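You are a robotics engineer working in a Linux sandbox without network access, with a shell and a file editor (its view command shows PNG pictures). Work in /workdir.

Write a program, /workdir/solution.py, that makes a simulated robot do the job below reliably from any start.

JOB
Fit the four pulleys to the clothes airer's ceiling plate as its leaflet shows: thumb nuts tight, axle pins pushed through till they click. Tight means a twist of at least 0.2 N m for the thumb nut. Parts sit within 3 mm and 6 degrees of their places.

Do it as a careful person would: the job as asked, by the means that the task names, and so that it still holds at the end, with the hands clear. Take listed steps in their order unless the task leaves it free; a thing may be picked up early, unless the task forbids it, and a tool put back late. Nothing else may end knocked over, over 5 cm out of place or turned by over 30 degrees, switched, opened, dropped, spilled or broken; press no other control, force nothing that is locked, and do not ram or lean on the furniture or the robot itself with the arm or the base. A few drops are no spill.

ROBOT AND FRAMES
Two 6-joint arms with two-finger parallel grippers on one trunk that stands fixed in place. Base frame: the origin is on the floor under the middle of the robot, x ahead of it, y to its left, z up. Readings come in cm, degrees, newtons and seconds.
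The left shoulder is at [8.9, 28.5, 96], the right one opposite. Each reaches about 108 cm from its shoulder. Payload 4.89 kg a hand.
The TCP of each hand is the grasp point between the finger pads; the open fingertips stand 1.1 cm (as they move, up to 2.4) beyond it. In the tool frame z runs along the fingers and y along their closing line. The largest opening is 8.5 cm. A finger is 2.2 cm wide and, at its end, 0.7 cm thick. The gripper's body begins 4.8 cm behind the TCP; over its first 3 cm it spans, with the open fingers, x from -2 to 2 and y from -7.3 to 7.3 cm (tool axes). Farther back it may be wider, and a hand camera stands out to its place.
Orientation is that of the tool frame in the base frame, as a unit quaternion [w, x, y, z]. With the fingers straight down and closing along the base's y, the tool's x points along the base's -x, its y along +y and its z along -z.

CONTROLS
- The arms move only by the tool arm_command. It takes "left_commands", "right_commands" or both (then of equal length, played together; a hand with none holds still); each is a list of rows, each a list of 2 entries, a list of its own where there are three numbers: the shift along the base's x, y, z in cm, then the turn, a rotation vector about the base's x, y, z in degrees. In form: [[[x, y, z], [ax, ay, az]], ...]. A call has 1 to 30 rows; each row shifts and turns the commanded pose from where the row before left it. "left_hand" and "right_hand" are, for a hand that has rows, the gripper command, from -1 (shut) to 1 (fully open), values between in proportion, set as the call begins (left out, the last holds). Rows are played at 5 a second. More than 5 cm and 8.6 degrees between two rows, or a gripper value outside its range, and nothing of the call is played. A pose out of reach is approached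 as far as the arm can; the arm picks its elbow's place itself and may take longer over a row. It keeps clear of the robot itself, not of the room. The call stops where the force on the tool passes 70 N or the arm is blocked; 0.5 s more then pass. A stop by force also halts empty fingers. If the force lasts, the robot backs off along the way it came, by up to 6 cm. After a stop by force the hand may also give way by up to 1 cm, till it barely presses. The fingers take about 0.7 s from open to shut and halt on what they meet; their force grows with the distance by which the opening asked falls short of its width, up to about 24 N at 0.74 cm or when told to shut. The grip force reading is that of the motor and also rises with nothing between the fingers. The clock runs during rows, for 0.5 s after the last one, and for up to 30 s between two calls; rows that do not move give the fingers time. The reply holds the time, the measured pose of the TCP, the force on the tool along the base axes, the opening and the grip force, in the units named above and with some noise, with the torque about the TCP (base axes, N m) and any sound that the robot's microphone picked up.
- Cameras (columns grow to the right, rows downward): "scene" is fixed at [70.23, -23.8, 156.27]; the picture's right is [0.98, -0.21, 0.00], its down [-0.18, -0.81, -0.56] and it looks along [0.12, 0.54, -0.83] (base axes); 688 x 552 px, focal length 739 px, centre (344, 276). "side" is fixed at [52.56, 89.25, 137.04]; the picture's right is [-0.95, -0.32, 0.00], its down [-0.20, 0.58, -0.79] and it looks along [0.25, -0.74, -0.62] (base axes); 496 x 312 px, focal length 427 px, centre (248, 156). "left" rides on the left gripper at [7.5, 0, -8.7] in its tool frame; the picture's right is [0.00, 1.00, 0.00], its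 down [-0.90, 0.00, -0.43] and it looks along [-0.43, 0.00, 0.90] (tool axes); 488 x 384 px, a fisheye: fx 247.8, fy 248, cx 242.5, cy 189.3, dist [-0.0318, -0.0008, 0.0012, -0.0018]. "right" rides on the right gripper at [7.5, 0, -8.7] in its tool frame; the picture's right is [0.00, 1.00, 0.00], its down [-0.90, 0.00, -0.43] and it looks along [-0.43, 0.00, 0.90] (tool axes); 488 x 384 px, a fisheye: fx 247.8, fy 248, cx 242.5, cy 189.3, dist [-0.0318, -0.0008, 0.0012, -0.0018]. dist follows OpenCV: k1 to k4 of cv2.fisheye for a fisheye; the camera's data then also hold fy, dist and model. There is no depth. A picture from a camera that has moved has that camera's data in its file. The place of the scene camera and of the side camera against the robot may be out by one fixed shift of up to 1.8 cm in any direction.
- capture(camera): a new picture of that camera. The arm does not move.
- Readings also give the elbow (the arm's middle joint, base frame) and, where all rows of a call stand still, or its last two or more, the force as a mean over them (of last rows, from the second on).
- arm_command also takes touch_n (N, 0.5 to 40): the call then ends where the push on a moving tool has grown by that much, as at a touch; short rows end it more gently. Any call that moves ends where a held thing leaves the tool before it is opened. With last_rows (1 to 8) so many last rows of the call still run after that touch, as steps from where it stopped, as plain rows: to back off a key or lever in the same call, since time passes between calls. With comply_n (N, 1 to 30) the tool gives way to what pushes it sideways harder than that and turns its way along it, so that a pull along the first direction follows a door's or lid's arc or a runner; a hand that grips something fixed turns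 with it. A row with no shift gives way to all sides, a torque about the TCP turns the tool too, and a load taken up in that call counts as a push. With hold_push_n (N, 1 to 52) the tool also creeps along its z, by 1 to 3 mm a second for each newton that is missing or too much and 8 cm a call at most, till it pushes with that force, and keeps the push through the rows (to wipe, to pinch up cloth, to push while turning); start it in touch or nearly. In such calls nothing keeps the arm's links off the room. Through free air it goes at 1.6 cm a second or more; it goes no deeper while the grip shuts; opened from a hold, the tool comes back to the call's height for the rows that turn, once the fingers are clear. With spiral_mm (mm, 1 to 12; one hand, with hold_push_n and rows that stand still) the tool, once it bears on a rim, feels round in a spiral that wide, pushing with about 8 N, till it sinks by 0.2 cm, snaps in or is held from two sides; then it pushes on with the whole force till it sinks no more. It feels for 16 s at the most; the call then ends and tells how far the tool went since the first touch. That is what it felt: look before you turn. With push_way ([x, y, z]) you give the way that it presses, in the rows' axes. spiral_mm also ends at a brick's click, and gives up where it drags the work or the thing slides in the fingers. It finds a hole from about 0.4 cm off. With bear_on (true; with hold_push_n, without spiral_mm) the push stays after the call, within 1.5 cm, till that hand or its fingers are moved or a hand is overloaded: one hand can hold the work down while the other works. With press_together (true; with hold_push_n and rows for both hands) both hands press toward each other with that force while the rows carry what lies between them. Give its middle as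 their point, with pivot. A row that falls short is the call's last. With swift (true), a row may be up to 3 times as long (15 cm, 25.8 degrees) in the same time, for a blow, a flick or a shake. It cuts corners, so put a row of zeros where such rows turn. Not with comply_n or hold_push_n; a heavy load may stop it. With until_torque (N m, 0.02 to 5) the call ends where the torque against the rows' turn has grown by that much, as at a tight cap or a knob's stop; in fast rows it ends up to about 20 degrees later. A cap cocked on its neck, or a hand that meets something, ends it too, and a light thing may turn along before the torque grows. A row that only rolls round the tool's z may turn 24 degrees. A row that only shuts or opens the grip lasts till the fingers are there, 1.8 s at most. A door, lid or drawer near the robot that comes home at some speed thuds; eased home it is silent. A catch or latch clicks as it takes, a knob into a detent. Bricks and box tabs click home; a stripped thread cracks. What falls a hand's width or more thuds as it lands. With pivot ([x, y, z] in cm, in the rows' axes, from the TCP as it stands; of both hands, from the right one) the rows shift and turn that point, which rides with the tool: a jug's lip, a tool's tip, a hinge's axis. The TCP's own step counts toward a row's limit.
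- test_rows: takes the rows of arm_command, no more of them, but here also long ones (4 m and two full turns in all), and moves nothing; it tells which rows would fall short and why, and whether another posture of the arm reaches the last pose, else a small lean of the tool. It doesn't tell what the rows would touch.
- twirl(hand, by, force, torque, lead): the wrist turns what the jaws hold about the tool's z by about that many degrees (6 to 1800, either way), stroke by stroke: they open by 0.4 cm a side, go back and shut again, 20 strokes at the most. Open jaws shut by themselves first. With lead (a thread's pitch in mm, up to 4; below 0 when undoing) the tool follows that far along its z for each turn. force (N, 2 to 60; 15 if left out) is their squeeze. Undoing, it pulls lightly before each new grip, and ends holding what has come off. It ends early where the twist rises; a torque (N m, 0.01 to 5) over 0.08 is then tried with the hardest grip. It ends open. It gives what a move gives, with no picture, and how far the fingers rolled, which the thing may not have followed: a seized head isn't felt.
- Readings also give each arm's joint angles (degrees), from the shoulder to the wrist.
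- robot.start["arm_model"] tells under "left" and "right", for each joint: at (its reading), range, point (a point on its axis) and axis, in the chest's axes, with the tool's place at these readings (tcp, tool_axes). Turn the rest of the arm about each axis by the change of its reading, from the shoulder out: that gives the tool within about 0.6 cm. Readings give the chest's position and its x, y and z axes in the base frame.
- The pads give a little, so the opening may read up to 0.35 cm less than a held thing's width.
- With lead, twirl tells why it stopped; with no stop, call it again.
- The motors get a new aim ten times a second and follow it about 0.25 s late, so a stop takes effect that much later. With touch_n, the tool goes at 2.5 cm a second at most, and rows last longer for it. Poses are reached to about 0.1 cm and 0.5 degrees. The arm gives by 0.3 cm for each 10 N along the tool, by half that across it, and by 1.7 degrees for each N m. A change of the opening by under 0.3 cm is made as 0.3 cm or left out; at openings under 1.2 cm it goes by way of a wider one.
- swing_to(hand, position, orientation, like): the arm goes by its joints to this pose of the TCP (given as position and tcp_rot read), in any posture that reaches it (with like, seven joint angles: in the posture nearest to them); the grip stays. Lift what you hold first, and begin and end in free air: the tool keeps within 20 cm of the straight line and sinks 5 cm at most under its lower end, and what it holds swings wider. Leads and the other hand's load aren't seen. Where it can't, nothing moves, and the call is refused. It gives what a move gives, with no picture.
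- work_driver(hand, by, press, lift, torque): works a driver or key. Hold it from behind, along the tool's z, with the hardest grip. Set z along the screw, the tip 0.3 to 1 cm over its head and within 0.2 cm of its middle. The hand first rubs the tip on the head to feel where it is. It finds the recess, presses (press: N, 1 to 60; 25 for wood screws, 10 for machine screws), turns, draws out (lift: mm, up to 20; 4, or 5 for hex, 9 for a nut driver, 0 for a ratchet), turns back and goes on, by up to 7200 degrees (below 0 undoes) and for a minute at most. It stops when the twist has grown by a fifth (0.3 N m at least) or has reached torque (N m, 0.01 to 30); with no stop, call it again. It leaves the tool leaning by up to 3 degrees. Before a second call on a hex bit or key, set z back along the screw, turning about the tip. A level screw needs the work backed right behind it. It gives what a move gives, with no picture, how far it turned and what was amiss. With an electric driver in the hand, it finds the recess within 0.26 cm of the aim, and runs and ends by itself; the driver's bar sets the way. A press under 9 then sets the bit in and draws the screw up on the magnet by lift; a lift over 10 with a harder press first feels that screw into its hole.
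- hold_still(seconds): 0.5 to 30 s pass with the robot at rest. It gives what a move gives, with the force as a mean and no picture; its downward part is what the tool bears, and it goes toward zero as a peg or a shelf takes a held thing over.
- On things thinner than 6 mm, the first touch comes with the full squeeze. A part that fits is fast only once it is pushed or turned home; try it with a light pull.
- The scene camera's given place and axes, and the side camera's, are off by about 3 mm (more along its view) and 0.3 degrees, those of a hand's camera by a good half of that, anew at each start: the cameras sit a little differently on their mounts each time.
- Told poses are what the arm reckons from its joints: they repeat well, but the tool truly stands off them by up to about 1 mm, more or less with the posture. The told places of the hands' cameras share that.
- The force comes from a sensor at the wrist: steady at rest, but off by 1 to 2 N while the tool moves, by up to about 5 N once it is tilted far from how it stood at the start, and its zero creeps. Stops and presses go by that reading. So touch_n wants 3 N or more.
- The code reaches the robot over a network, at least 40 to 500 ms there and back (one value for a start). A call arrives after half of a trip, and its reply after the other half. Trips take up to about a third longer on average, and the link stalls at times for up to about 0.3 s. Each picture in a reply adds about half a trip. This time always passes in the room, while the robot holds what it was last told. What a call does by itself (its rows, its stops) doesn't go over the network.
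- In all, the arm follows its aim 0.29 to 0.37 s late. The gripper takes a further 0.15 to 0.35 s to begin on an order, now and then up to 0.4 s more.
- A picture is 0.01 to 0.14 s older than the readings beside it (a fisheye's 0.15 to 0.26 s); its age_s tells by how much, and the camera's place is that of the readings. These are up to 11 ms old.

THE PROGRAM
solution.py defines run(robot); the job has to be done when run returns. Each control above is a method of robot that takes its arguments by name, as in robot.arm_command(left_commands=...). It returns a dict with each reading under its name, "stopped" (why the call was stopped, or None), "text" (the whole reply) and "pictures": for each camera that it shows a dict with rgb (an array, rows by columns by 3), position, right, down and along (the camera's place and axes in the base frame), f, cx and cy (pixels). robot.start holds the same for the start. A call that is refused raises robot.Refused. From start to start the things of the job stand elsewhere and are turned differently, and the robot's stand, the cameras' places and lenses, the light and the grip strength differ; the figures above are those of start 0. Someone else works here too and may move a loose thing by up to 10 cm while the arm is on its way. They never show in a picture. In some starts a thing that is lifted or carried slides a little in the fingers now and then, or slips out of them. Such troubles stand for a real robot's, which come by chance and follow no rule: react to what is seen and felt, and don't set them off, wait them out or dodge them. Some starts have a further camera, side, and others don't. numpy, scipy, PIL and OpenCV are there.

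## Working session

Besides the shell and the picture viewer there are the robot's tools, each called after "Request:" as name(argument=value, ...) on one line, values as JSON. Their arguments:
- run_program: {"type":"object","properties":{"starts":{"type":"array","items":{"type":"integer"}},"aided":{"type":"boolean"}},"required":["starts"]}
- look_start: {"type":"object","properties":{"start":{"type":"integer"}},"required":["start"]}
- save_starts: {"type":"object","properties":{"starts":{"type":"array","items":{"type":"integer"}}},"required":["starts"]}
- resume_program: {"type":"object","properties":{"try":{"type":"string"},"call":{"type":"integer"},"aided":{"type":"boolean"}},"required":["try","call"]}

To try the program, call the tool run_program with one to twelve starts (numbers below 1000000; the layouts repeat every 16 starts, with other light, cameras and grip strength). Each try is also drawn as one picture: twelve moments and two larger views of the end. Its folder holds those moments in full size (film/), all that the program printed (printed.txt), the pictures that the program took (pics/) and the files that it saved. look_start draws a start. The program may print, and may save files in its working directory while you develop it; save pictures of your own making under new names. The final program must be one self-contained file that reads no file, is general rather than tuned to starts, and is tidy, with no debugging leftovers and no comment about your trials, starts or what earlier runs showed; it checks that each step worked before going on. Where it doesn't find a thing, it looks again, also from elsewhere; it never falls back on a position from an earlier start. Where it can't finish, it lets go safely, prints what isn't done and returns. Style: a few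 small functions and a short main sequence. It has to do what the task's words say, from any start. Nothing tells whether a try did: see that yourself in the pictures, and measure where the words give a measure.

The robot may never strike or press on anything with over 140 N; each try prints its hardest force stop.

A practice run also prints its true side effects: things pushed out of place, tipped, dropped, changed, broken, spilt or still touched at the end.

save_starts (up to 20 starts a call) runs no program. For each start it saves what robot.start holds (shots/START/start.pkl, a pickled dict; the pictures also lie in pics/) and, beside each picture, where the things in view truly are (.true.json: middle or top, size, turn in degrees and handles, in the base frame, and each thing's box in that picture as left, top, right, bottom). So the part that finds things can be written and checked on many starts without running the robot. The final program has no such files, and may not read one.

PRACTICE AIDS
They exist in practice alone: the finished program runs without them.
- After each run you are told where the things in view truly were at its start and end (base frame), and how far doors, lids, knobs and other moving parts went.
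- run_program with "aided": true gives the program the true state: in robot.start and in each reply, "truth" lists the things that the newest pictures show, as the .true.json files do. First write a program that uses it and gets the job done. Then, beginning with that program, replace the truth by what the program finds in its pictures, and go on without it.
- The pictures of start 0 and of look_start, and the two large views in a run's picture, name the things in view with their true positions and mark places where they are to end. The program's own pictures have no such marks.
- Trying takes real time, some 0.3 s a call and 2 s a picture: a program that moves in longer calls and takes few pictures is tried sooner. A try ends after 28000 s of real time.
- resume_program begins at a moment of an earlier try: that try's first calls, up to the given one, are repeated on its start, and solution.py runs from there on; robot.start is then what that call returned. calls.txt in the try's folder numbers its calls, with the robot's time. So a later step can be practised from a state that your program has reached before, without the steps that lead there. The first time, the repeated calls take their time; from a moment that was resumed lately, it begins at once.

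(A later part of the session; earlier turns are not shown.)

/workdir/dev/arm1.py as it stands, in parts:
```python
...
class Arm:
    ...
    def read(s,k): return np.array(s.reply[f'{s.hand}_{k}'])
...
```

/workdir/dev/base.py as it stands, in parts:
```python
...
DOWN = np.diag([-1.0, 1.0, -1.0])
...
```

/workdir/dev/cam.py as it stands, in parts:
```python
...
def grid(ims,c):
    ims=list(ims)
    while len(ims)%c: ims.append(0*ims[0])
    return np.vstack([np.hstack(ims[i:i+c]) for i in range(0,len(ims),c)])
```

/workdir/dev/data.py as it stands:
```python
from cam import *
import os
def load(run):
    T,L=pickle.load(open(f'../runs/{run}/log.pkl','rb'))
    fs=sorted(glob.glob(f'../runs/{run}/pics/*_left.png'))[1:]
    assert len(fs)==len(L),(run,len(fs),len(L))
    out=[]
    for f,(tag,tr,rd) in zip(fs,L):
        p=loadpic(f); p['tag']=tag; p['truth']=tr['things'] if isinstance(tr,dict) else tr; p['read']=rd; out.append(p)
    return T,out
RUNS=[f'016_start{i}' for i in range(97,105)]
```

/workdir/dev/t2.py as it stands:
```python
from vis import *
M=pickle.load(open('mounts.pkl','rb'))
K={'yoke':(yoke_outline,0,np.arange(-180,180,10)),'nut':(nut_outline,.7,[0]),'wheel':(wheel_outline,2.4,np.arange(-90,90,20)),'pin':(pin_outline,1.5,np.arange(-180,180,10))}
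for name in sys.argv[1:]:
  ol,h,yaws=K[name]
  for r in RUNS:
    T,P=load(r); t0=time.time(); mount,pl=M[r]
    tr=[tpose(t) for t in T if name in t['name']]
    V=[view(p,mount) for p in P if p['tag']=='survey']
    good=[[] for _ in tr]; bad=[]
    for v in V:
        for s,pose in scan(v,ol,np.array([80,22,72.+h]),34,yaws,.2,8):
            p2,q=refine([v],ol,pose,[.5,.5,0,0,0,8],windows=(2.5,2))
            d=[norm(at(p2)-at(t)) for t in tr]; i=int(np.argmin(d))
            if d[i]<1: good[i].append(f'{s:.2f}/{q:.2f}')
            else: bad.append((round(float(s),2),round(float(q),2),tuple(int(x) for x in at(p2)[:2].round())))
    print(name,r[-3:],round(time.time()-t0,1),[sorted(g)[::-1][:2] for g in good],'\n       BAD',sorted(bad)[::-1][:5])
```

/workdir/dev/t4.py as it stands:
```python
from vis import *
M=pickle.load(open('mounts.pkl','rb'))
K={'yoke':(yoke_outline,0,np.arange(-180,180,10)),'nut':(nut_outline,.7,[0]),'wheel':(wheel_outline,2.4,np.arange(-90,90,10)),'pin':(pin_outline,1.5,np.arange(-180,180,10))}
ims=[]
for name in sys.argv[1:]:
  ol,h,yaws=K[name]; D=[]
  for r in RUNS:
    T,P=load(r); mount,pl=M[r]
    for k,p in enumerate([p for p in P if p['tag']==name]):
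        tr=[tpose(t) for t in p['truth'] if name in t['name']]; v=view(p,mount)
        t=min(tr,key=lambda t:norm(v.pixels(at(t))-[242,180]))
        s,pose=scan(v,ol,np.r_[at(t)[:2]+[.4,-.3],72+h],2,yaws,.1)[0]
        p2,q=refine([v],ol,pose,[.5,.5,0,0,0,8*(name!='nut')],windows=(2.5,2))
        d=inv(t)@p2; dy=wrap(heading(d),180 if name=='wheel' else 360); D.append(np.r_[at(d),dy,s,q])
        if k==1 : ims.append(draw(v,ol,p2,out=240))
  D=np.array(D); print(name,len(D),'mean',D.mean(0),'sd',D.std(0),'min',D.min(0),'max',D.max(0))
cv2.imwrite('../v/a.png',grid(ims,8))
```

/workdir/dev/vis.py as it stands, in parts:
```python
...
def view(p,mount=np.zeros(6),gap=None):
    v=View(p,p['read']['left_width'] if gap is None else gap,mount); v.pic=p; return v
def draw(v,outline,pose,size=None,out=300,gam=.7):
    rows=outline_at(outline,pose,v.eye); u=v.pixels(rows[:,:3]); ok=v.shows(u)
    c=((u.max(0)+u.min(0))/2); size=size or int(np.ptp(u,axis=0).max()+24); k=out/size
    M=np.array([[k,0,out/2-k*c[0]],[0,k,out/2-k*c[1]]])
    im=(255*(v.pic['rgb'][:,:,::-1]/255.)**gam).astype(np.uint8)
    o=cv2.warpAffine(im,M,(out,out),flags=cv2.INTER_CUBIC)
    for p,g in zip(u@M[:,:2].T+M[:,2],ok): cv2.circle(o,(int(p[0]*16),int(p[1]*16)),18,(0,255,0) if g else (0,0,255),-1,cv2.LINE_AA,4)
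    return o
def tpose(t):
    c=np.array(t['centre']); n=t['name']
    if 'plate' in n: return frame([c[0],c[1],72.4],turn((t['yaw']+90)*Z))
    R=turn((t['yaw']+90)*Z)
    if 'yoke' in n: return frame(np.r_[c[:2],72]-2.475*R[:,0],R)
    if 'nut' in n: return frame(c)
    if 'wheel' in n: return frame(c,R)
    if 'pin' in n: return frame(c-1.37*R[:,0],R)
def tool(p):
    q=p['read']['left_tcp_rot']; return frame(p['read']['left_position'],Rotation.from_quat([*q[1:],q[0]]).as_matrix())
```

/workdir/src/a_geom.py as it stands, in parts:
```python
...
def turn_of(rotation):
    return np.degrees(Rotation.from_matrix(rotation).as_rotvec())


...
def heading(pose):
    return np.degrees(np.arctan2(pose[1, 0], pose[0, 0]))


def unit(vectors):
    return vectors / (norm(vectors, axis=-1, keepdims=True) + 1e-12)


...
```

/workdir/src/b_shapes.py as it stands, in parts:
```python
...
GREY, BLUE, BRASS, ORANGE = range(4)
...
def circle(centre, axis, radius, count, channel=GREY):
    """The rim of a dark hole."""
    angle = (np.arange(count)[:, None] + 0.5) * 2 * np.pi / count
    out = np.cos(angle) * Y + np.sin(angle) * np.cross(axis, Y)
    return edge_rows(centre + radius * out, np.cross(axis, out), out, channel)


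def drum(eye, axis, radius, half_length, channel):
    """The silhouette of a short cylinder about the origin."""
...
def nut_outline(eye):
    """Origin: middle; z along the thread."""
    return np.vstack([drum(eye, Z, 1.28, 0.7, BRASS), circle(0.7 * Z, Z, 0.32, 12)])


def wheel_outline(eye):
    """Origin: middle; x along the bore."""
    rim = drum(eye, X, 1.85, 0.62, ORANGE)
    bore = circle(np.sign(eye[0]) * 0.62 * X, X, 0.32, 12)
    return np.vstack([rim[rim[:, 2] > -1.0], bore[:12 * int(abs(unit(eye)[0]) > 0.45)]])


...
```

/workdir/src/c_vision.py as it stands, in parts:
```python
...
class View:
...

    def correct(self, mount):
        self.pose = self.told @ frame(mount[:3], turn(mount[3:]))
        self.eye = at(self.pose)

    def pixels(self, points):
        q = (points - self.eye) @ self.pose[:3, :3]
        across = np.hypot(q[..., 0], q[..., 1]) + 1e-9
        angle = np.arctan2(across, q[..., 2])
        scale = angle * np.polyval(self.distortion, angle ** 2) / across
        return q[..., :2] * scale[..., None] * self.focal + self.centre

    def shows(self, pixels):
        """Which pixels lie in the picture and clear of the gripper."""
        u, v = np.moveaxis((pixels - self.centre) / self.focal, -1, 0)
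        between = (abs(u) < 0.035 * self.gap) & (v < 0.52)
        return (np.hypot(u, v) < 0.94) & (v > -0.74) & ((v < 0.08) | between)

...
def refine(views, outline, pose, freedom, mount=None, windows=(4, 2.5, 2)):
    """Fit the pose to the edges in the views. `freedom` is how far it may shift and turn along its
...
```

View /workdir/v/a.png

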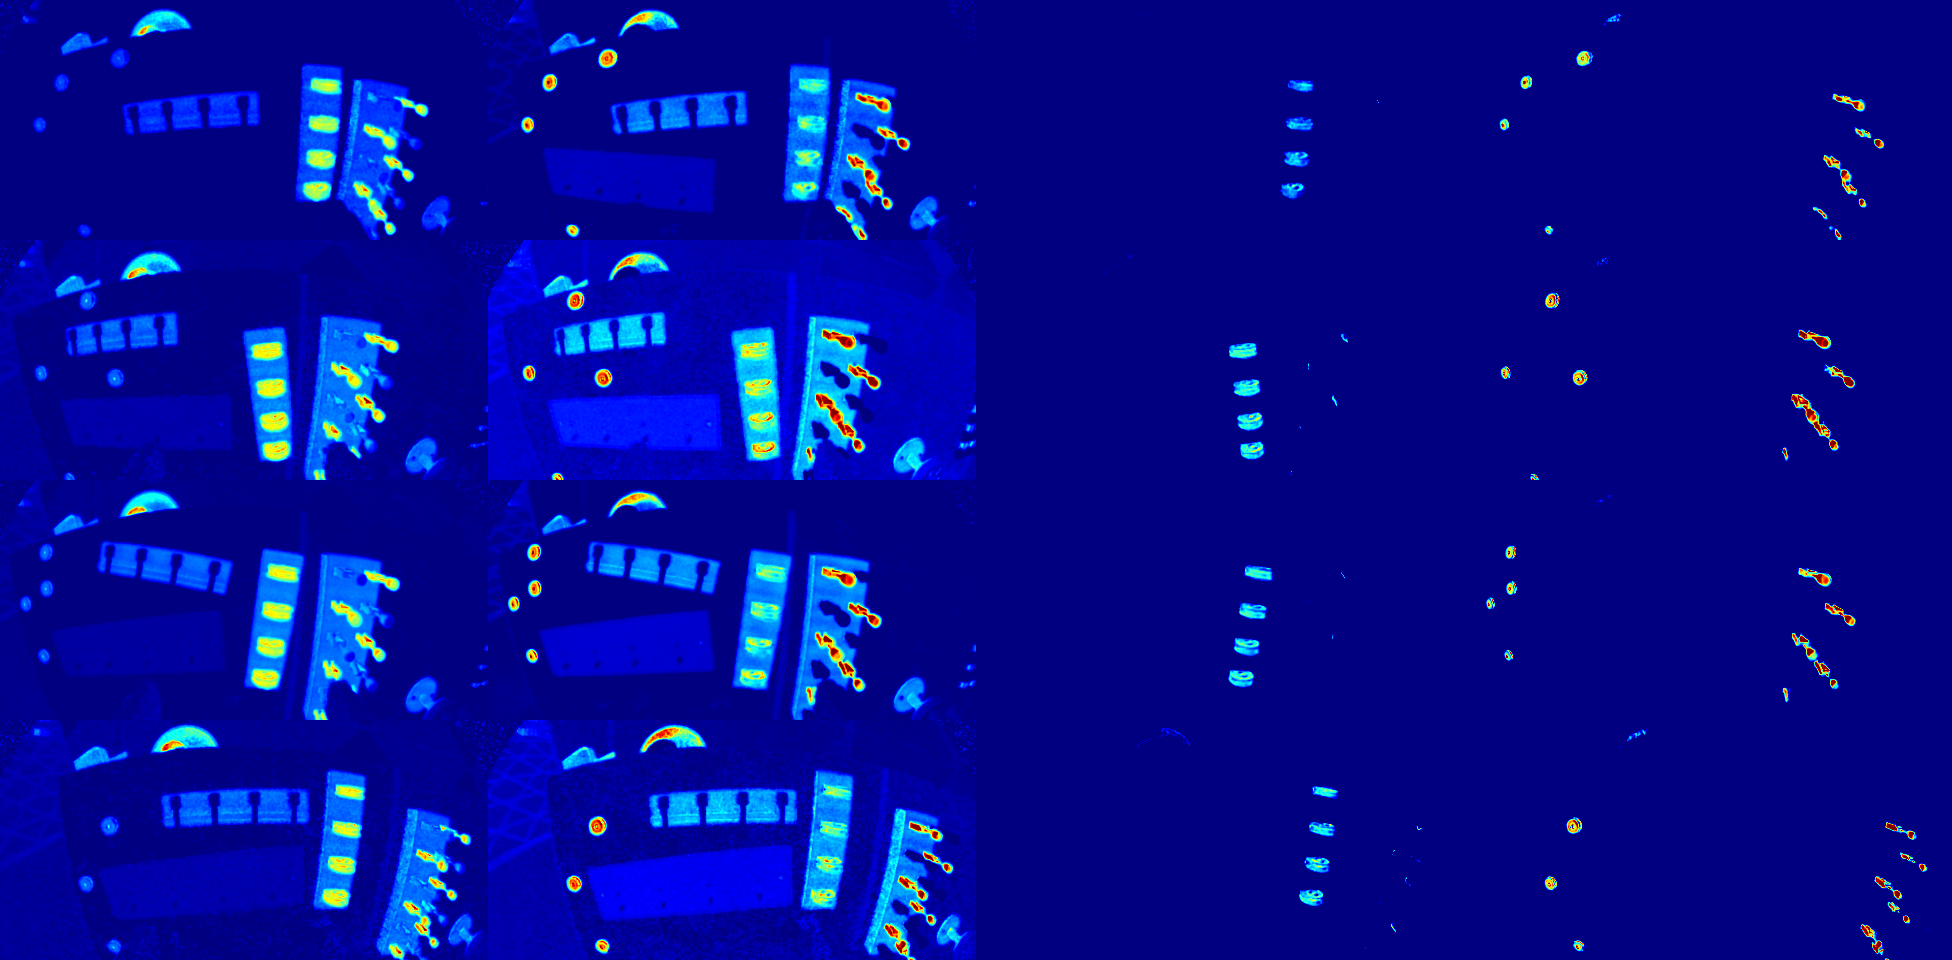

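```bash
cd /workdir/dev; sed -i 's/margin = int(norm(outline(100 \* Z).*/margin = int(norm(outline(20 * Z - 5 * X)[:, :2], axis=1).max() \/ step * 1.3) + 2/' ../src/c_vision.py; python t4.py yoke nut wheel pin
```

```text
yoke 32 mean [-0.03 -0.    0.   -0.11  0.86  0.97] sd [0.06 0.05 0.   0.35 0.07 0.04] min [-0.15 -0.11  0.   -0.84  0.72  0.85] max [0.04 0.1  0.   0.5  0.96 1.  ]
nut 31 mean [-0.13  0.01  0.    0.    0.67  0.48] sd [0.08 0.05 0.   0.   0.05 0.09] min [-0.37 -0.06  0.    0.    0.48  0.28] max [0.03 0.13 0.   0.   0.75 0.65]
wheel 16 mean [-0.1   0.05  0.    0.86  0.84  0.72] sd [0.08 0.07 0.   3.09 0.15 0.08] min [-0.26 -0.08  0.   -2.49  0.57  0.54] max [0.08 0.15 0.   6.65 0.95 0.88]
pin 16 mean [-0.01 -0.01  0.    0.3   0.93  0.94] sd [0.05 0.07 0.   0.31 0.01 0.08] min [-0.1  -0.13  0.   -0.19  0.91  0.76] max [0.07 0.08 0.   0.73 0.95 1.  ]
```

View /workdir/v/a.png

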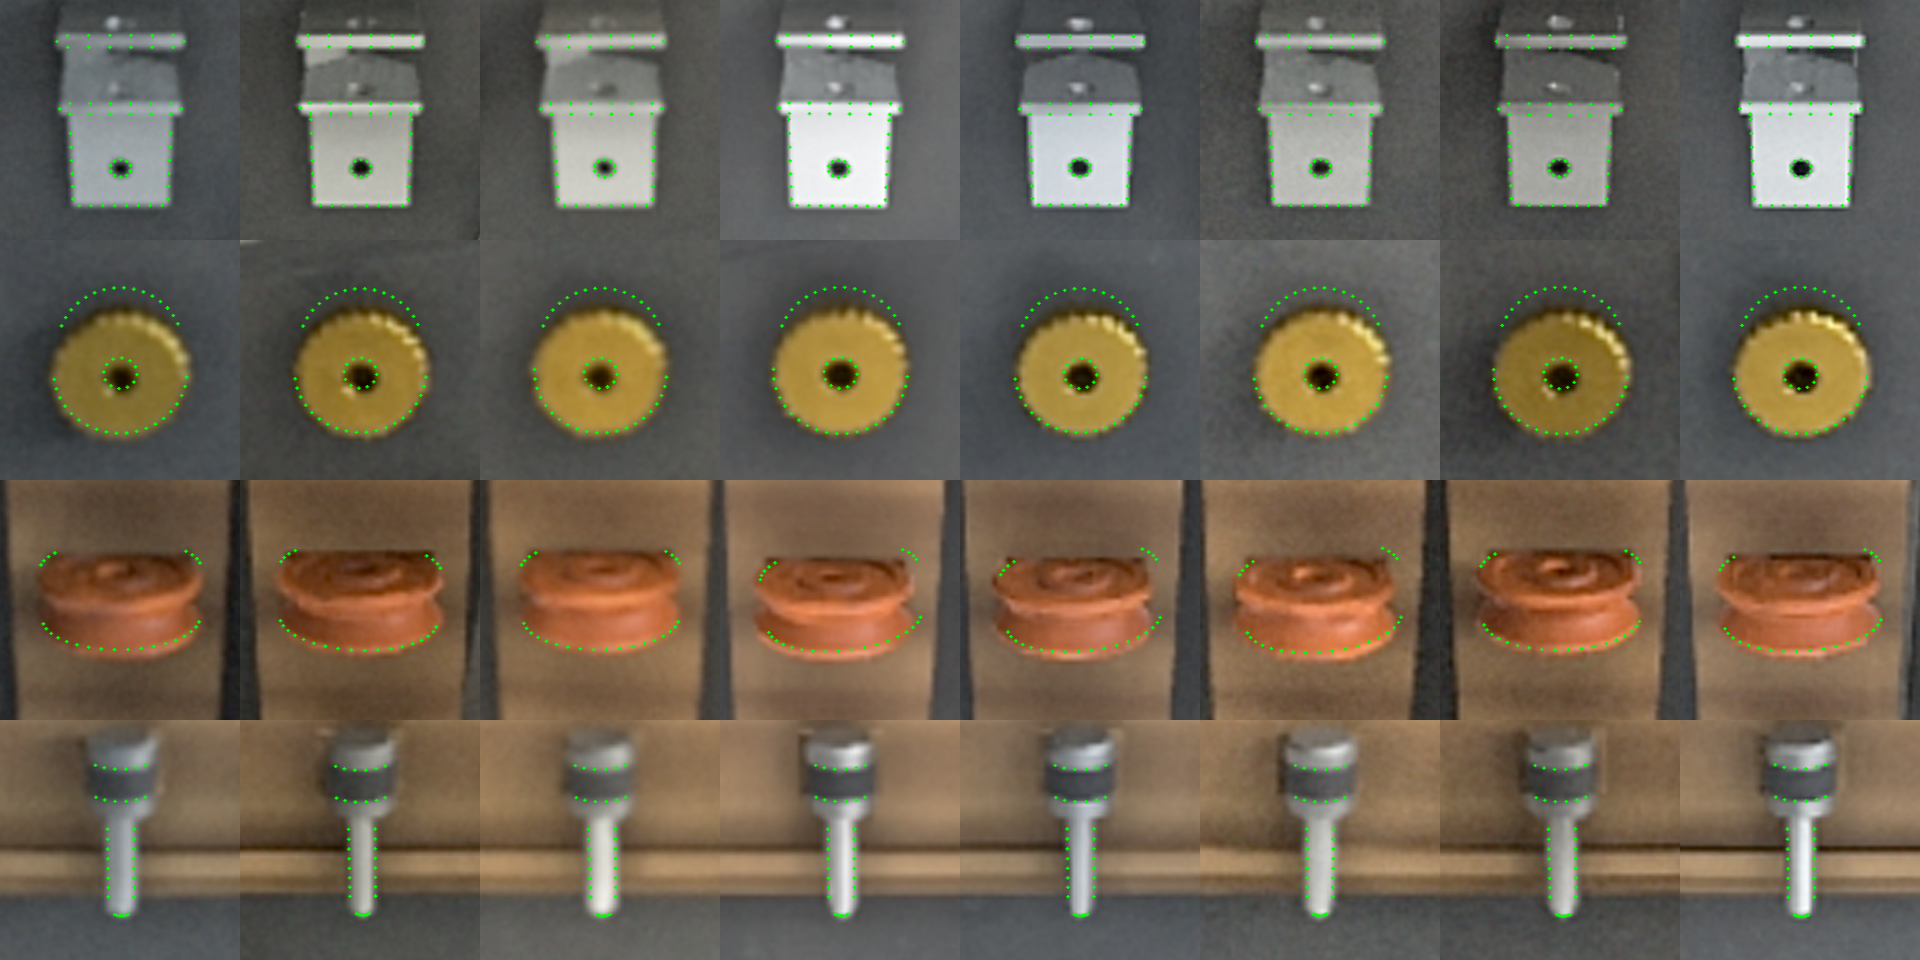

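```bash
cd /workdir/dev; cat > t5.py <<'E'
from vis import *
M=pickle.load(open('mounts.pkl','rb'))
ims=[]
def ol(eye): return np.vstack([circle(.7*Z,Z,1.28,16),circle(-.7*Z,Z,1.28,16),circle(.7*Z,Z,.32,6)])
for r in RUNS:
    T,P=load(r); mount,pl=M[r]; c=[]
    for p in P:
        v=view(p,mount)
        for t in p['truth']:
            if 'nut' in t['name'] and t['centre'][2]<73:
                t=tpose(t); u=v.pixels(at(t)); e=v.eye-at(t)
                if v.shows(u) and u[1]<200 and norm(u-v.centre)<200 and e[2]/norm(e)<.75: c.append((norm(e),v,t))
    for _,v,t in sorted(c,key=lambda c:c[0])[:2]: ims.append(draw(v,ol,t,out=300,gam=.5)); print(r,v.pic['tag'],v.eye-at(t))
cv2.imwrite('../v/a.png',grid(ims,6))
print([t for t in T if 'nut' in t['name']][0])
E
python t5.py | tail -3
```

```text
016_start104 pin low [ -5.17 -10.96  13.36]
016_start104 calib [ 9.81 10.48 15.35]
{'name': 'thumb nut', 'centre': [56.8, 23.9, 72.7], 'size': [2.6, 2.6, 1.4], 'yaw': -86.0, 'tilt': 0, 'foot_top_z': [72.0, 73.4]}
```

View /workdir/v/a.png

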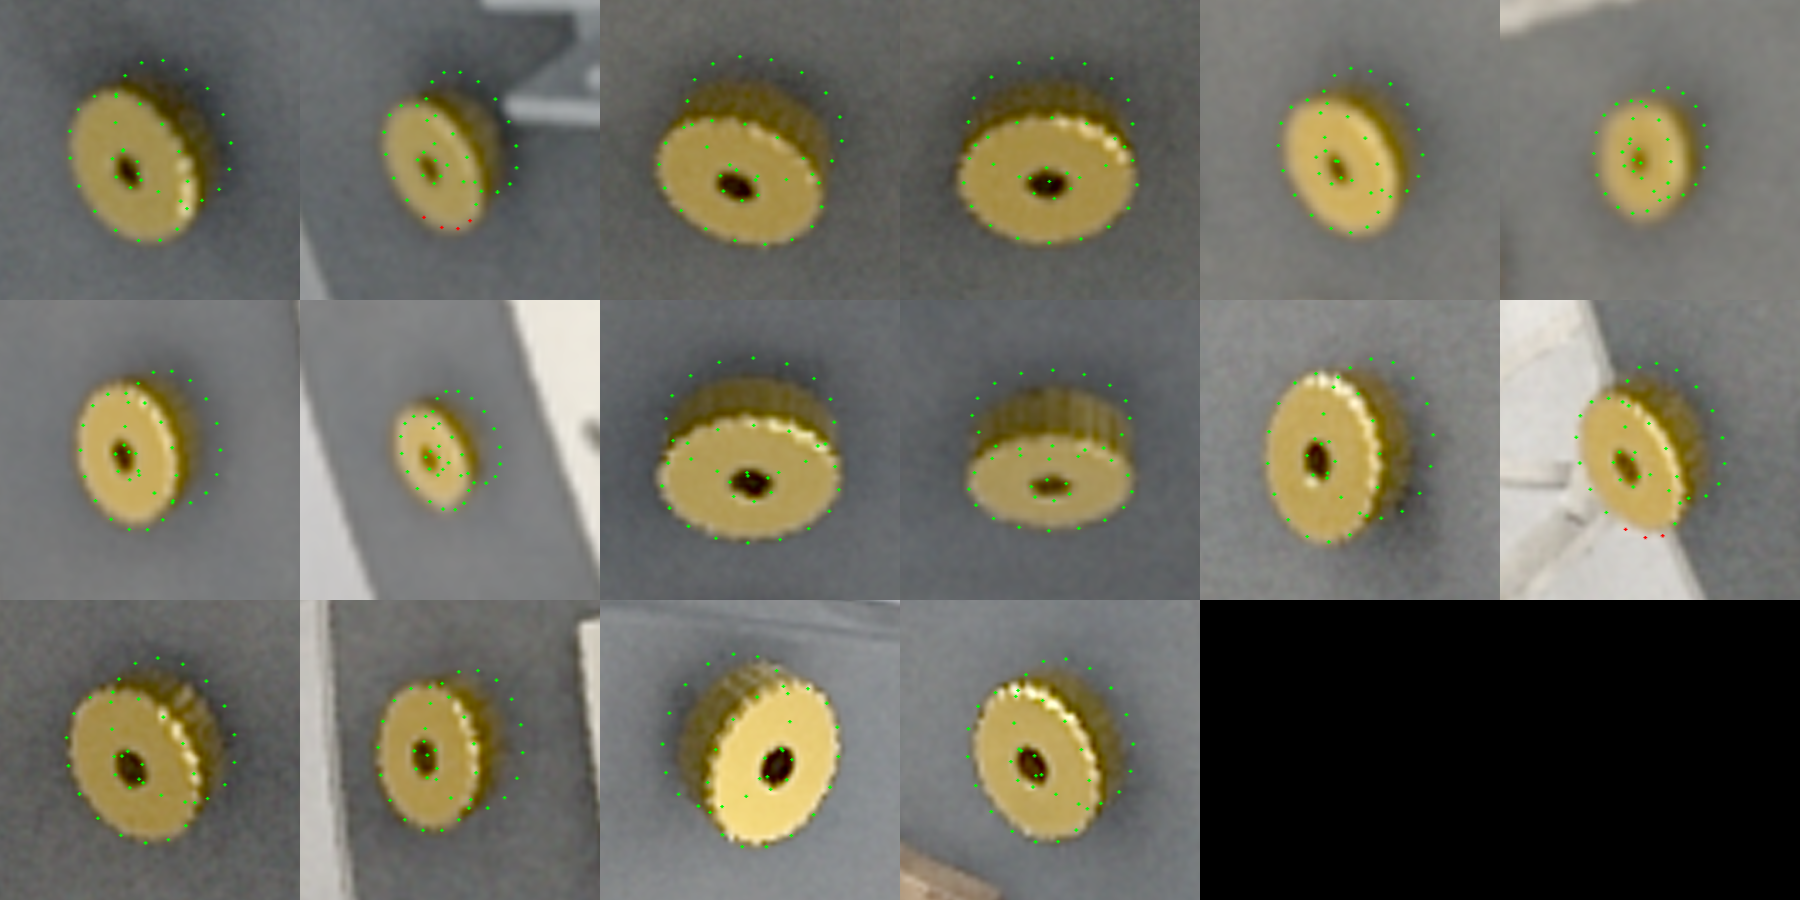

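```bash
cd /workdir/dev; python - <<'E'
s=open('../src/c_vision.py').read()
a=s.index('        tints ='); b=s.index('    def correct')
s=s[:a]+'''        rgb /= np.median((rgb / (rgb.mean(2, keepdims=True) + 1e-3))[20:200, 80:-80], axis=(0, 1)) * 100
        r, g, b = np.moveaxis(rgb, 2, 0)
        self.channels = np.array([rgb.mean(2), b, np.clip(2 * g - r - 1.2 * b, 0, None),
                                  np.clip(np.minimum(r - 1.5 * g, 2 * (g - b)), 0, None)])

'''+s[b:]
open('../src/c_vision.py','w').write(s)
s=open('../src/b_shapes.py').read()
s=s.replace("rim[:, 2] > -1.0","rim[:, 2] > -0.5")
s=s.replace('''    return np.vstack([drum(eye, Z, 1.28, 0.7, BRASS), circle(0.7 * Z, Z, 0.32, 12)])''','''    rim = circle(0.7 * Z, Z, 1.27, 24, BRASS)
    rim[:, 6:9] *= -1
    return np.vstack([rim[rim[:, 6:9] @ unit(eye) > -0.3], circle(0.7 * Z, Z, 0.31, 12, BRASS)])''')
open('../src/b_shapes.py','w').write(s)
E
python t4.py nut wheel; python t2.py nut wheel
```

```text
nut 31 mean [-0.12  0.04  0.    0.    0.76  0.67] sd [0.07 0.06 0.   0.   0.07 0.07] min [-0.28 -0.07  0.    0.    0.52  0.52] max [0.02 0.19 0.   0.   0.9  0.84]
wheel 16 mean [-0.09 -0.    0.    0.05  0.82  0.79] sd [0.07 0.06 0.   1.54 0.12 0.07] min [-0.22 -0.18  0.   -3.25  0.58  0.73] max [0.08 0.1  0.   3.59 0.92 1.  ]
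nut t97 0.5 [['0.69/0.68', '0.48/0.56'], ['0.65/0.81', '0.39/0.56'], ['0.75/0.78', '0.64/0.79'], ['0.70/0.78', '0.51/0.75']] 
       BAD [(0.47, 0.43, (78, 56)), (0.31, 0.31, (68, 56)), (0.24, 0.29, (86, 56)), (0.16, 0.19, (86, 57)), (0.12, 0.22, (77, 56))]
nut t98 0.4 [['0.71/0.93', '0.61/1.00'], ['0.79/0.97', '0.73/1.00'], ['0.66/0.96', '0.46/0.85'], ['0.77/0.69', '0.76/1.00']] 
       BAD [(0.51, 0.57, (78, 50)), (0.39, 0.45, (73, 55)), (0.36, 0.19, (89, 55)), (0.35, 0.37, (68, 49)), (0.33, 0.21, (81, 53))]
nut t99 0.4 [['0.76/0.68', '0.63/0.75'], ['0.74/0.73', '0.46/0.56'], ['0.71/0.72', '0.39/0.56'], ['0.75/0.61', '0.55/0.68']] 
       BAD [(0.54, 0.5, (79, 55)), (0.39, 0.41, (96, 56)), (0.39, 0.3, (83, 55)), (0.37, 0.23, (73, 49)), (0.34, 0.21, (75, 52))]
nut 100 0.4 [['0.76/0.86', '0.59/0.85'], ['0.82/0.78', '0.67/0.96'], ['0.80/0.85', '0.70/0.96'], ['0.80/0.72', '0.75/0.79']] 
       BAD [(0.46, 0.39, (78, 50)), (0.37, 0.41, (73, 55)), (0.37, 0.33, (83, 55)), (0.37, 0.32, (80, 52)), (0.34, 0.3, (88, 56))]
nut 101 0.6 [['0.75/0.93', '0.63/1.00'], ['0.78/0.92', '0.75/1.00'], ['0.51/0.89', '0.25/0.33'], ['0.62/0.93', '0.44/0.96']] 
       BAD [(0.57, 0.55, (78, 50)), (0.42, 0.3, (88, 56)), (0.38, 0.48, (73, 55)), (0.37, 0.41, (88, 54)), (0.34, 0.23, (68, 52))]
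nut 102 0.4 [['0.78/0.87', '0.75/0.79'], ['0.95/1.00', '0.82/0.89'], ['0.80/0.81', '0.65/0.96'], ['0.79/0.81', '0.62/1.00']] 
       BAD [(0.08, 0.21, (84, 8)), (0.07, 0.25, (64, 4)), (0.07, 0.04, (113, 23)), (0.07, 0.0, (83, 7)), (0.05, 0.15, (77, 10))]
nut 103 0.3 [['0.78/0.89', '0.75/0.96'], ['0.77/0.91', '0.75/0.93'], ['0.81/0.86', '0.70/0.89'], ['0.86/0.93', '0.73/0.96']] 
       BAD [(0.07, 0.0, (57, 27)), (0.06, 0.0, (114, 25)), (0.06, 0.0, (114, 19)), (0.05, 0.0, (114, 35)), (0.05, 0.0, (111, 31))]
nut 104 0.4 [['0.83/0.94'], ['0.77/1.00', '0.75/1.00'], ['0.86/1.00', '0.84/0.97'], ['0.79/0.93', '0.63/0.96']] 
       BAD [(0.56, 0.57, (78, 55)), (0.45, 0.5, (72, 50)), (0.34, 0.28, (67, 55)), (0.32, 0.32, (82, 50)), (0.3, 0.25, (81, 55))]
wheel t97 1.4 [['0.76/0.77'], ['0.72/1.00', '0.70/0.70'], ['0.84/0.83', '0.72/0.96'], ['0.86/0.78', '0.69/0.87']] 
       BAD [(0.56, 0.5, (82, 45)), (0.55, 0.57, (77, 45)), (0.49, 0.65, (67, 45)), (0.37, 0.43, (82, 48)), (0.37, 0.38, (73, 48))]
wheel t98 1.4 [['0.81/0.83', '0.80/0.96'], ['0.81/1.00', '0.76/1.00'], ['0.80/0.83', '0.77/1.00'], ['0.81/0.74', '0.80/0.52']] 
       BAD [(0.46, 0.43, (85, 39)), (0.43, 0.65, (76, 38)), (0.42, 0.67, (80, 38)), (0.42, 0.25, (85, 39)), (0.4, 0.21, (76, 52))]
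wheel t99 1.3 [['0.87/1.00', '0.81/0.74'], ['0.84/0.86', '0.78/0.88'], ['0.74/0.70', '0.73/0.76'], ['0.79/1.00', '0.73/0.74']] 
       BAD [(0.45, 0.61, (98, 36)), (0.45, 0.39, (96, 37)), (0.43, 0.5, (83, 36)), (0.43, 0.32, (83, 36)), (0.4, 0.29, (91, 37))]
wheel 100 1.3 [['0.76/0.92', '0.76/0.86'], ['0.89/0.71', '0.81/0.82'], ['0.89/1.00', '0.87/0.83'], ['0.92/1.00', '0.86/0.71']] 
       BAD [(0.55, 0.75, (73, 39)), (0.54, 0.79, (78, 39)), (0.53, 0.45, (79, 38)), (0.46, 0.79, (69, 40)), (0.46, 0.62, (83, 37))]
wheel 101 1.4 [['0.86/0.79', '0.77/1.00'], ['0.88/1.00', '0.85/0.79'], ['0.88/0.79', '0.87/1.00'], ['0.83/0.92', '0.80/1.00']] 
       BAD [(0.52, 0.62, (77, 39)), (0.49, 0.48, (78, 39)), (0.47, 0.35, (82, 38)), (0.46, 0.41, (82, 39)), (0.42, 0.25, (86, 38))]
wheel 102 1.4 [['0.70/0.83'], ['0.73/0.80', '0.71/0.91'], ['0.85/0.89', '0.75/1.00'], ['0.88/0.92', '0.68/0.91']] 
       BAD [(0.61, 0.48, (80, 50)), (0.6, 0.62, (85, 50)), (0.59, 0.62, (80, 50)), (0.4, 0.79, (59, 27)), (0.36, 0.43, (75, 50))]
wheel 103 1.5 [['0.71/0.71'], ['0.67/0.92'], ['0.66/0.96'], ['0.75/0.57', '0.71/1.00']] 
       BAD [(0.75, 0.79, (75, 49)), (0.54, 0.61, (80, 47)), (0.53, 0.58, (70, 48)), (0.51, 0.67, (75, 48)), (0.39, 0.61, (59, 27))]
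wheel 104 1.5 [['0.76/0.64', '0.71/0.79'], ['0.82/0.67', '0.79/0.91'], ['0.86/0.79', '0.82/1.00'], ['0.87/0.70', '0.83/0.96']] 
       BAD [(0.81, 0.83, (79, 40)), (0.53, 0.67, (74, 39)), (0.53, 0.34, (83, 39)), (0.49, 0.58, (79, 40)), (0.49, 0.45, (79, 40))]
```

View /workdir/v/a.png

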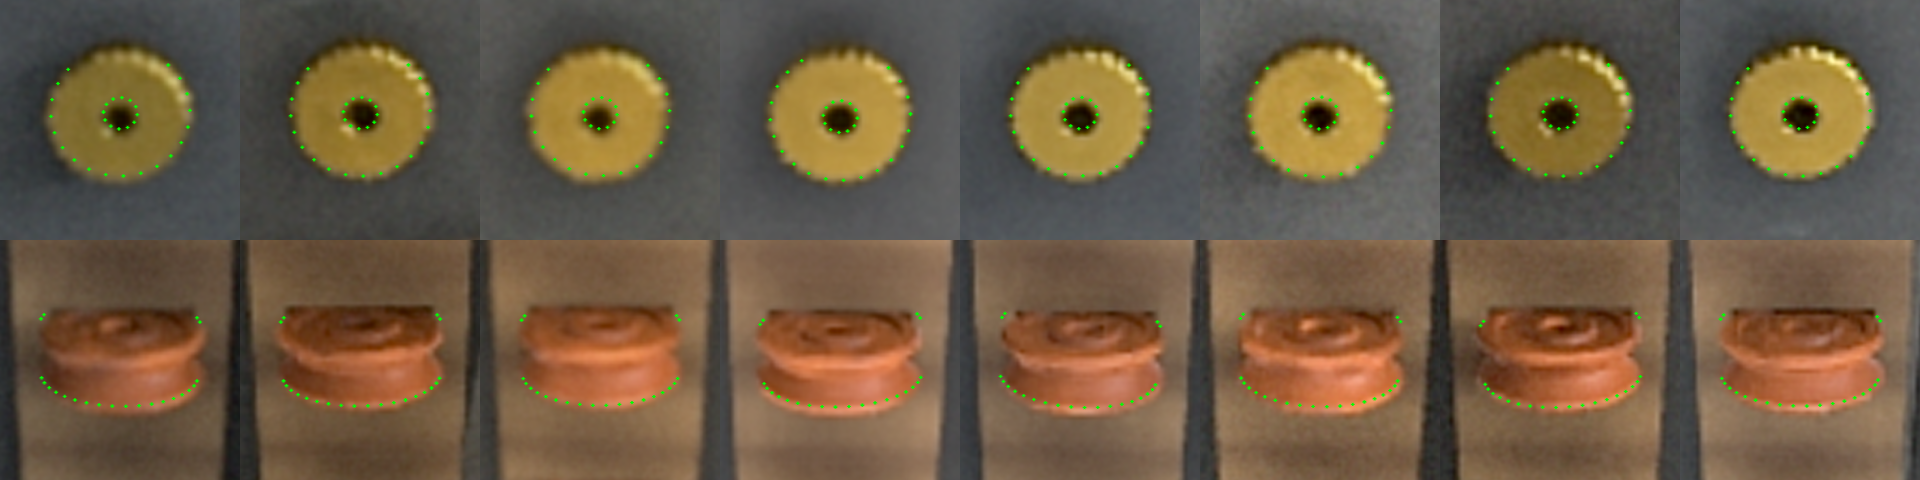

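```bash
cd /workdir/dev; cat > t6.py <<'E'
from vis import *
M=pickle.load(open('mounts.pkl','rb'))
DATA={r:load(r) for r in RUNS}
def evalu(name,ol,h,label):
  D=[]
  for r in RUNS:
    T,P=DATA[r]; mount,pl=M[r]
    for k,p in enumerate([p for p in P if p['tag']==name]):
        tr=[tpose(t) for t in p['truth'] if name in t['name']]; v=view(p,mount)
        t=min(tr,key=lambda t:norm(v.pixels(at(t))-[242,180])); t[2,3]=72+h
        p2,q=refine([v],ol,t,[.5,.5,0,0,0,8*(name!='nut')],windows=(2.5,2))
        d=inv(t)@p2; D.append(np.r_[at(d)[:2],heading(d),q])
  D=np.array(D); print(label,len(D),'mean',D.mean(0),'sd',D.std(0),'min',D.min(0),'max',D.max(0))
def mk(rr,rc,hr,hc,thr):
    def ol(eye):
        rim=circle(.7*Z,Z,rr,24,rc); rim[:,6:9]*=-1
        return np.vstack([rim[rim[:,6:9]@unit(eye)>thr],circle(.7*Z,Z,hr,12,hc)])
    return ol
for a in ((1.28,GREY,.28,GREY,-.3),(1.28,GREY,.28,GREY,-2),(1.2,BRASS,.28,GREY,-2),(1.2,BRASS,.28,GREY,-.3),(1.15,BRASS,.28,GREY,-.3),(1.28,GREY,.33,BRASS,-.3),(1.25,GREY,.25,GREY,-.1)):
    evalu('nut',mk(*a),.7,a)
def mw(r,hl):
    def ol(eye):
        rim=drum(eye,X,r,hl,ORANGE); return rim[rim[:,2]>-.5]
    return ol
for a in ((1.85,.62),(1.8,.55),(1.75,.55),(1.75,.5),(1.7,.55)): evalu('wheel',mw(*a),2.4,a)
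E
python t6.py
```

```text
(1.28, 0, 0.28, 0, -0.3) 31 mean [-0.06  0.02  0.    0.96] sd [0.06 0.05 0.   0.05] min [-0.16 -0.06  0.    0.81] max [0.05 0.15 0.   1.  ]
(1.28, 0, 0.28, 0, -2) 31 mean [-0.06  0.02  0.    0.96] sd [0.06 0.05 0.   0.06] min [-0.18 -0.06  0.    0.78] max [0.05 0.15 0.   1.  ]
(1.2, 2, 0.28, 0, -2) 31 mean [-0.07  0.01  0.    0.78] sd [0.06 0.05 0.   0.06] min [-0.23 -0.06  0.    0.64] max [0.04 0.14 0.   0.89]
(1.2, 2, 0.28, 0, -0.3) 31 mean [-0.06  0.01  0.    0.87] sd [0.06 0.06 0.   0.04] min [-0.2  -0.07  0.    0.81] max [0.04 0.14 0.   0.96]
(1.15, 2, 0.28, 0, -0.3) 31 mean [-0.03  0.01  0.    0.81] sd [0.06 0.05 0.   0.06] min [-0.17 -0.08  0.    0.68] max [0.08 0.13 0.   0.96]
(1.28, 0, 0.33, 2, -0.3) 31 mean [-0.08  0.02  0.    0.73] sd [0.07 0.05 0.   0.08] min [-0.18 -0.06  0.    0.57] max [0.04 0.15 0.   0.87]
(1.25, 0, 0.25, 0, -0.1) 31 mean [-0.05  0.    0.    0.9 ] sd [0.06 0.05 0.   0.08] min [-0.15 -0.09  0.    0.77] max [0.07 0.13 0.   1.  ]
(1.85, 0.62) 16 mean [-0.09  0.01  0.53  0.8 ] sd [0.07 0.04 1.27 0.05] min [-0.22 -0.09 -0.99  0.73] max [0.08 0.1  4.03 0.91]
(1.8, 0.55) 16 mean [ 0.01 -0.    0.03  0.88] sd [0.07 0.05 0.79 0.07] min [-0.12 -0.1  -1.52  0.77] max [0.17 0.09 1.36 1.  ]
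(1.75, 0.55) 16 mean [0.04 0.01 0.66 0.82] sd [0.07 0.06 1.06 0.12] min [-0.08 -0.1  -1.33  0.64] max [0.21 0.12 2.93 1.  ]
(1.75, 0.5) 16 mean [0.09 0.03 1.17 0.81] sd [0.07 0.07 1.67 0.11] min [-0.04 -0.11 -1.61  0.59] max [0.26 0.13 4.06 1.  ]
(1.7, 0.55) 16 mean [0.08 0.04 1.98 0.78] sd [0.07 0.07 2.25 0.1 ] min [-0.06 -0.09 -1.92  0.59] max [0.24 0.14 5.96 1.  ]
```

```bash
cd /workdir/dev; python - <<'E'
s=open('../src/b_shapes.py').read()
s=s.replace("1.27, 24, BRASS","1.2, 24, BRASS").replace("circle(0.7 * Z, Z, 0.31, 12, BRASS)","circle(0.7 * Z, Z, 0.28, 12)").replace("drum(eye, X, 1.85, 0.62, ORANGE)","drum(eye, X, 1.8, 0.55, ORANGE)")
open('../src/b_shapes.py','w').write(s)
E
cat > t7.py <<'E'
from vis import *
M=pickle.load(open('mounts.pkl','rb'))
K={'yoke':(yoke_outline,0),'nut':(nut_outline,.7),'wheel':(wheel_outline,2.4),'pin':(pin_outline,1.5)}
ims=[]
for name in sys.argv[1:]:
  ol,h=K[name]
  for r in RUNS:
    T,P=load(r); mount,pl=M[r]
    for k,p in enumerate(P):
        if p['tag'] not in (name+' held','nut hover'*(name=='nut')): continue
        j=max(i for i in range(k) if P[i]['tag']==name); b=P[j]; v=view(b,mount)
        tr=[tpose(t) for t in b['truth'] if name in t['name']]
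        t=min(tr,key=lambda t:norm(v.pixels(at(t))-[242,180])); t[2,3]=72+h
        p2,q=refine([v],ol,t,[.5,.5,0,0,0,8*(name!='nut')],windows=(2.5,2))
        G=tool(b); G[2,3]-={'yoke':7,'pin':7,'nut':8,'wheel':8}[name]
        e=tool(p)@inv(G)@p2; v=view(p,mount)
        if name=='nut': e[:3,:3]=tool(p)[:3,:3]@DOWN
        a,qa=refine([v],ol,e,[.3,.3,0,0,0,2]); b_,qb=refine([v],ol,e,[.5,.3,.5,1,10,2]); 
        f=lambda a:np.r_[at(inv(e)@a),turn_of((inv(e)@a)[:3,:3])]
        print(name,r[-3:],f(a)[[0,1,5]],round(qa,2),'| free',f(b_),round(qb,2),'tool y',at(inv(tool(p))@a)[1].round(2))
        ims.append(draw(v,ol,a,out=240))
cv2.imwrite('../v/a.png',grid(ims,8))
E
python t7.py yoke nut wheel pin
```

```text
yoke t97 [ 0.07 -0.01  0.56] 0.86 | free [ 0.03 -0.01  0.05  0.07 -0.09  0.54] 0.86 tool y 0.05
yoke t98 [ 0.06 -0.   -0.34] 0.73 | free [ 0.02 -0.    0.01  0.07  0.32 -0.15] 0.73 tool y -0.21
yoke t99 [ 0.11  0.2  -0.43] 0.71 | free [-0.06  0.19  0.04 -0.13  1.67 -0.33] 0.76 tool y 0.13
yoke 100 [ 0.08  0.18 -0.54] 1.0 | free [ 0.02  0.17  0.07  0.33 -0.15 -0.4 ] 1.0 tool y 0.05
yoke 101 [-0.02 -0.06  0.16] 0.81 | free [ 0.6  -0.05 -0.41  0.17 -3.08  0.11] 0.76 tool y -0.03
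yoke 102 [-0.04  0.14 -0.77] 0.8 | free [ 0.05  0.11 -0.09  0.43  0.07 -0.43] 0.82 tool y -0.0
yoke 103 [-0.    0.02 -0.11] 1.0 | free [-0.02 -0.    0.02  0.29  0.03  0.17] 0.98 tool y 0.05
yoke 104 [-0.01  0.06 -0.  ] 0.91 | free [-0.03  0.06  0.03  0.23 -0.26 -0.02] 0.91 tool y 0.04
nut t97 [-0.   -0.06 -0.  ] 0.68 | free [-0.31 -0.07  0.36 -0.43  3.3   0.04] 0.76 tool y 0.04
nut t98 [ 0.    0.18 -0.  ] 0.57 | free [-0.08  0.17  0.1  -0.63  2.48  0.07] 0.68 tool y 0.01
nut t99 [ 0.01  0.08 -0.  ] 0.92 | free [-0.13  0.07  0.16  1.75  2.69 -0.15] 0.96 tool y 0.12
nut 100 [-0.08  0.17  0.  ] 0.7 | free [-0.48  0.17  0.48 -0.19  3.68  0.02] 0.8 tool y 0.01
nut 101 [-0.13  0.04  0.  ] 0.71 | free [-0.37  0.04  0.27  0.51  3.05 -0.03] 0.68 tool y -0.04
nut 102 [-0.02  0.17 -0.  ] 0.73 | free [-0.33  0.17  0.36  0.18  3.08  0.  ] 0.73 tool y -0.07
nut 103 [-0.08  0.1   0.  ] 0.67 | free [-0.05  0.1  -0.05  0.61  2.14 -0.04] 0.67 tool y 0.05
nut 104 [-0.08  0.05  0.  ] 0.7 | free [-0.51  0.04  0.51 -0.37  3.34  0.04] 0.7 tool y 0.05
wheel t97 [0.09 0.03 0.26] 0.46 | free [ 0.29  0.04 -0.26 -0.   -2.82  0.8 ] 0.55 tool y 0.02
wheel t98 [ 0.04  0.07 -1.53] 0.61 | free [ 0.02  0.07  0.04  0.01 -0.51 -1.43] 0.61 tool y -0.07
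wheel t99 [-0.03  0.11  0.71] 0.6 | free [ 0.12  0.13 -0.12  0.   -4.61  3.09] 0.86 tool y 0.13
wheel 100 [ 0.03  0.17 -0.83] 0.65 | free [ 0.1   0.16 -0.07  0.   -2.63 -1.02] 0.69 tool y 0.01
wheel 101 [ 0.1  -0.06 -1.44] 0.78 | free [ 0.18 -0.04 -0.06 -0.   -4.    0.19] 0.86 tool y -0.1
wheel 102 [ 0.07 -0.08  0.72] 0.56 | free [ 0.19 -0.11 -0.12  0.01 -3.22 -0.55] 0.74 tool y -0.02
wheel 103 [-0.01  0.06  0.55] 0.74 | free [-0.05  0.06  0.01  0.04  2.86  0.87] 0.63 tool y 0.05
wheel 104 [ 0.09 -0.08 -0.65] 0.65 | free [ 0.21 -0.08 -0.14  0.03 -2.66 -0.48] 0.81 tool y 0.05
pin t97 [-0.06 -0.01 -0.73] 0.71 | free [  2.85   0.02  -3.46  -0.02 -18.59   1.1 ] 0.74 tool y 0.04
pin t98 [-0.02  0.19 -0.84] 1.0 | free [ 0.56  0.18 -0.71 -0.01 -2.55 -0.86] 1.0 tool y -0.05
pin t99 [-0.07  0.1   2.32] 0.53 | free [  2.88   0.04  -3.62  -0.03 -15.02   1.2 ] 0.88 tool y 0.1
pin 100 [-0.07  0.24 -0.06] 0.79 | free [-0.55  0.22  0.56  0.    6.27  0.66] 0.76 tool y -0.05
pin 101 [-0.14 -0.01  3.09] 0.5 | free [  3.1    0.06  -3.93  -0.01 -14.14   0.49] 0.65 tool y -0.02
pin 102 [-0.08  0.1  -0.06] 0.94 | free [-0.26  0.1   0.21 -0.01  1.42  0.01] 0.91 tool y -0.09
pin 103 [-0.11  0.07 -1.79] 0.68 | free [-0.21  0.06  0.09 -0.01  3.44 -1.33] 0.79 tool y 0.02
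pin 104 [-0.22  0.02 -0.85] 0.94 | free [-0.02  0.02 -0.25 -0.   -0.43 -0.98] 0.97 tool y 0.03
```

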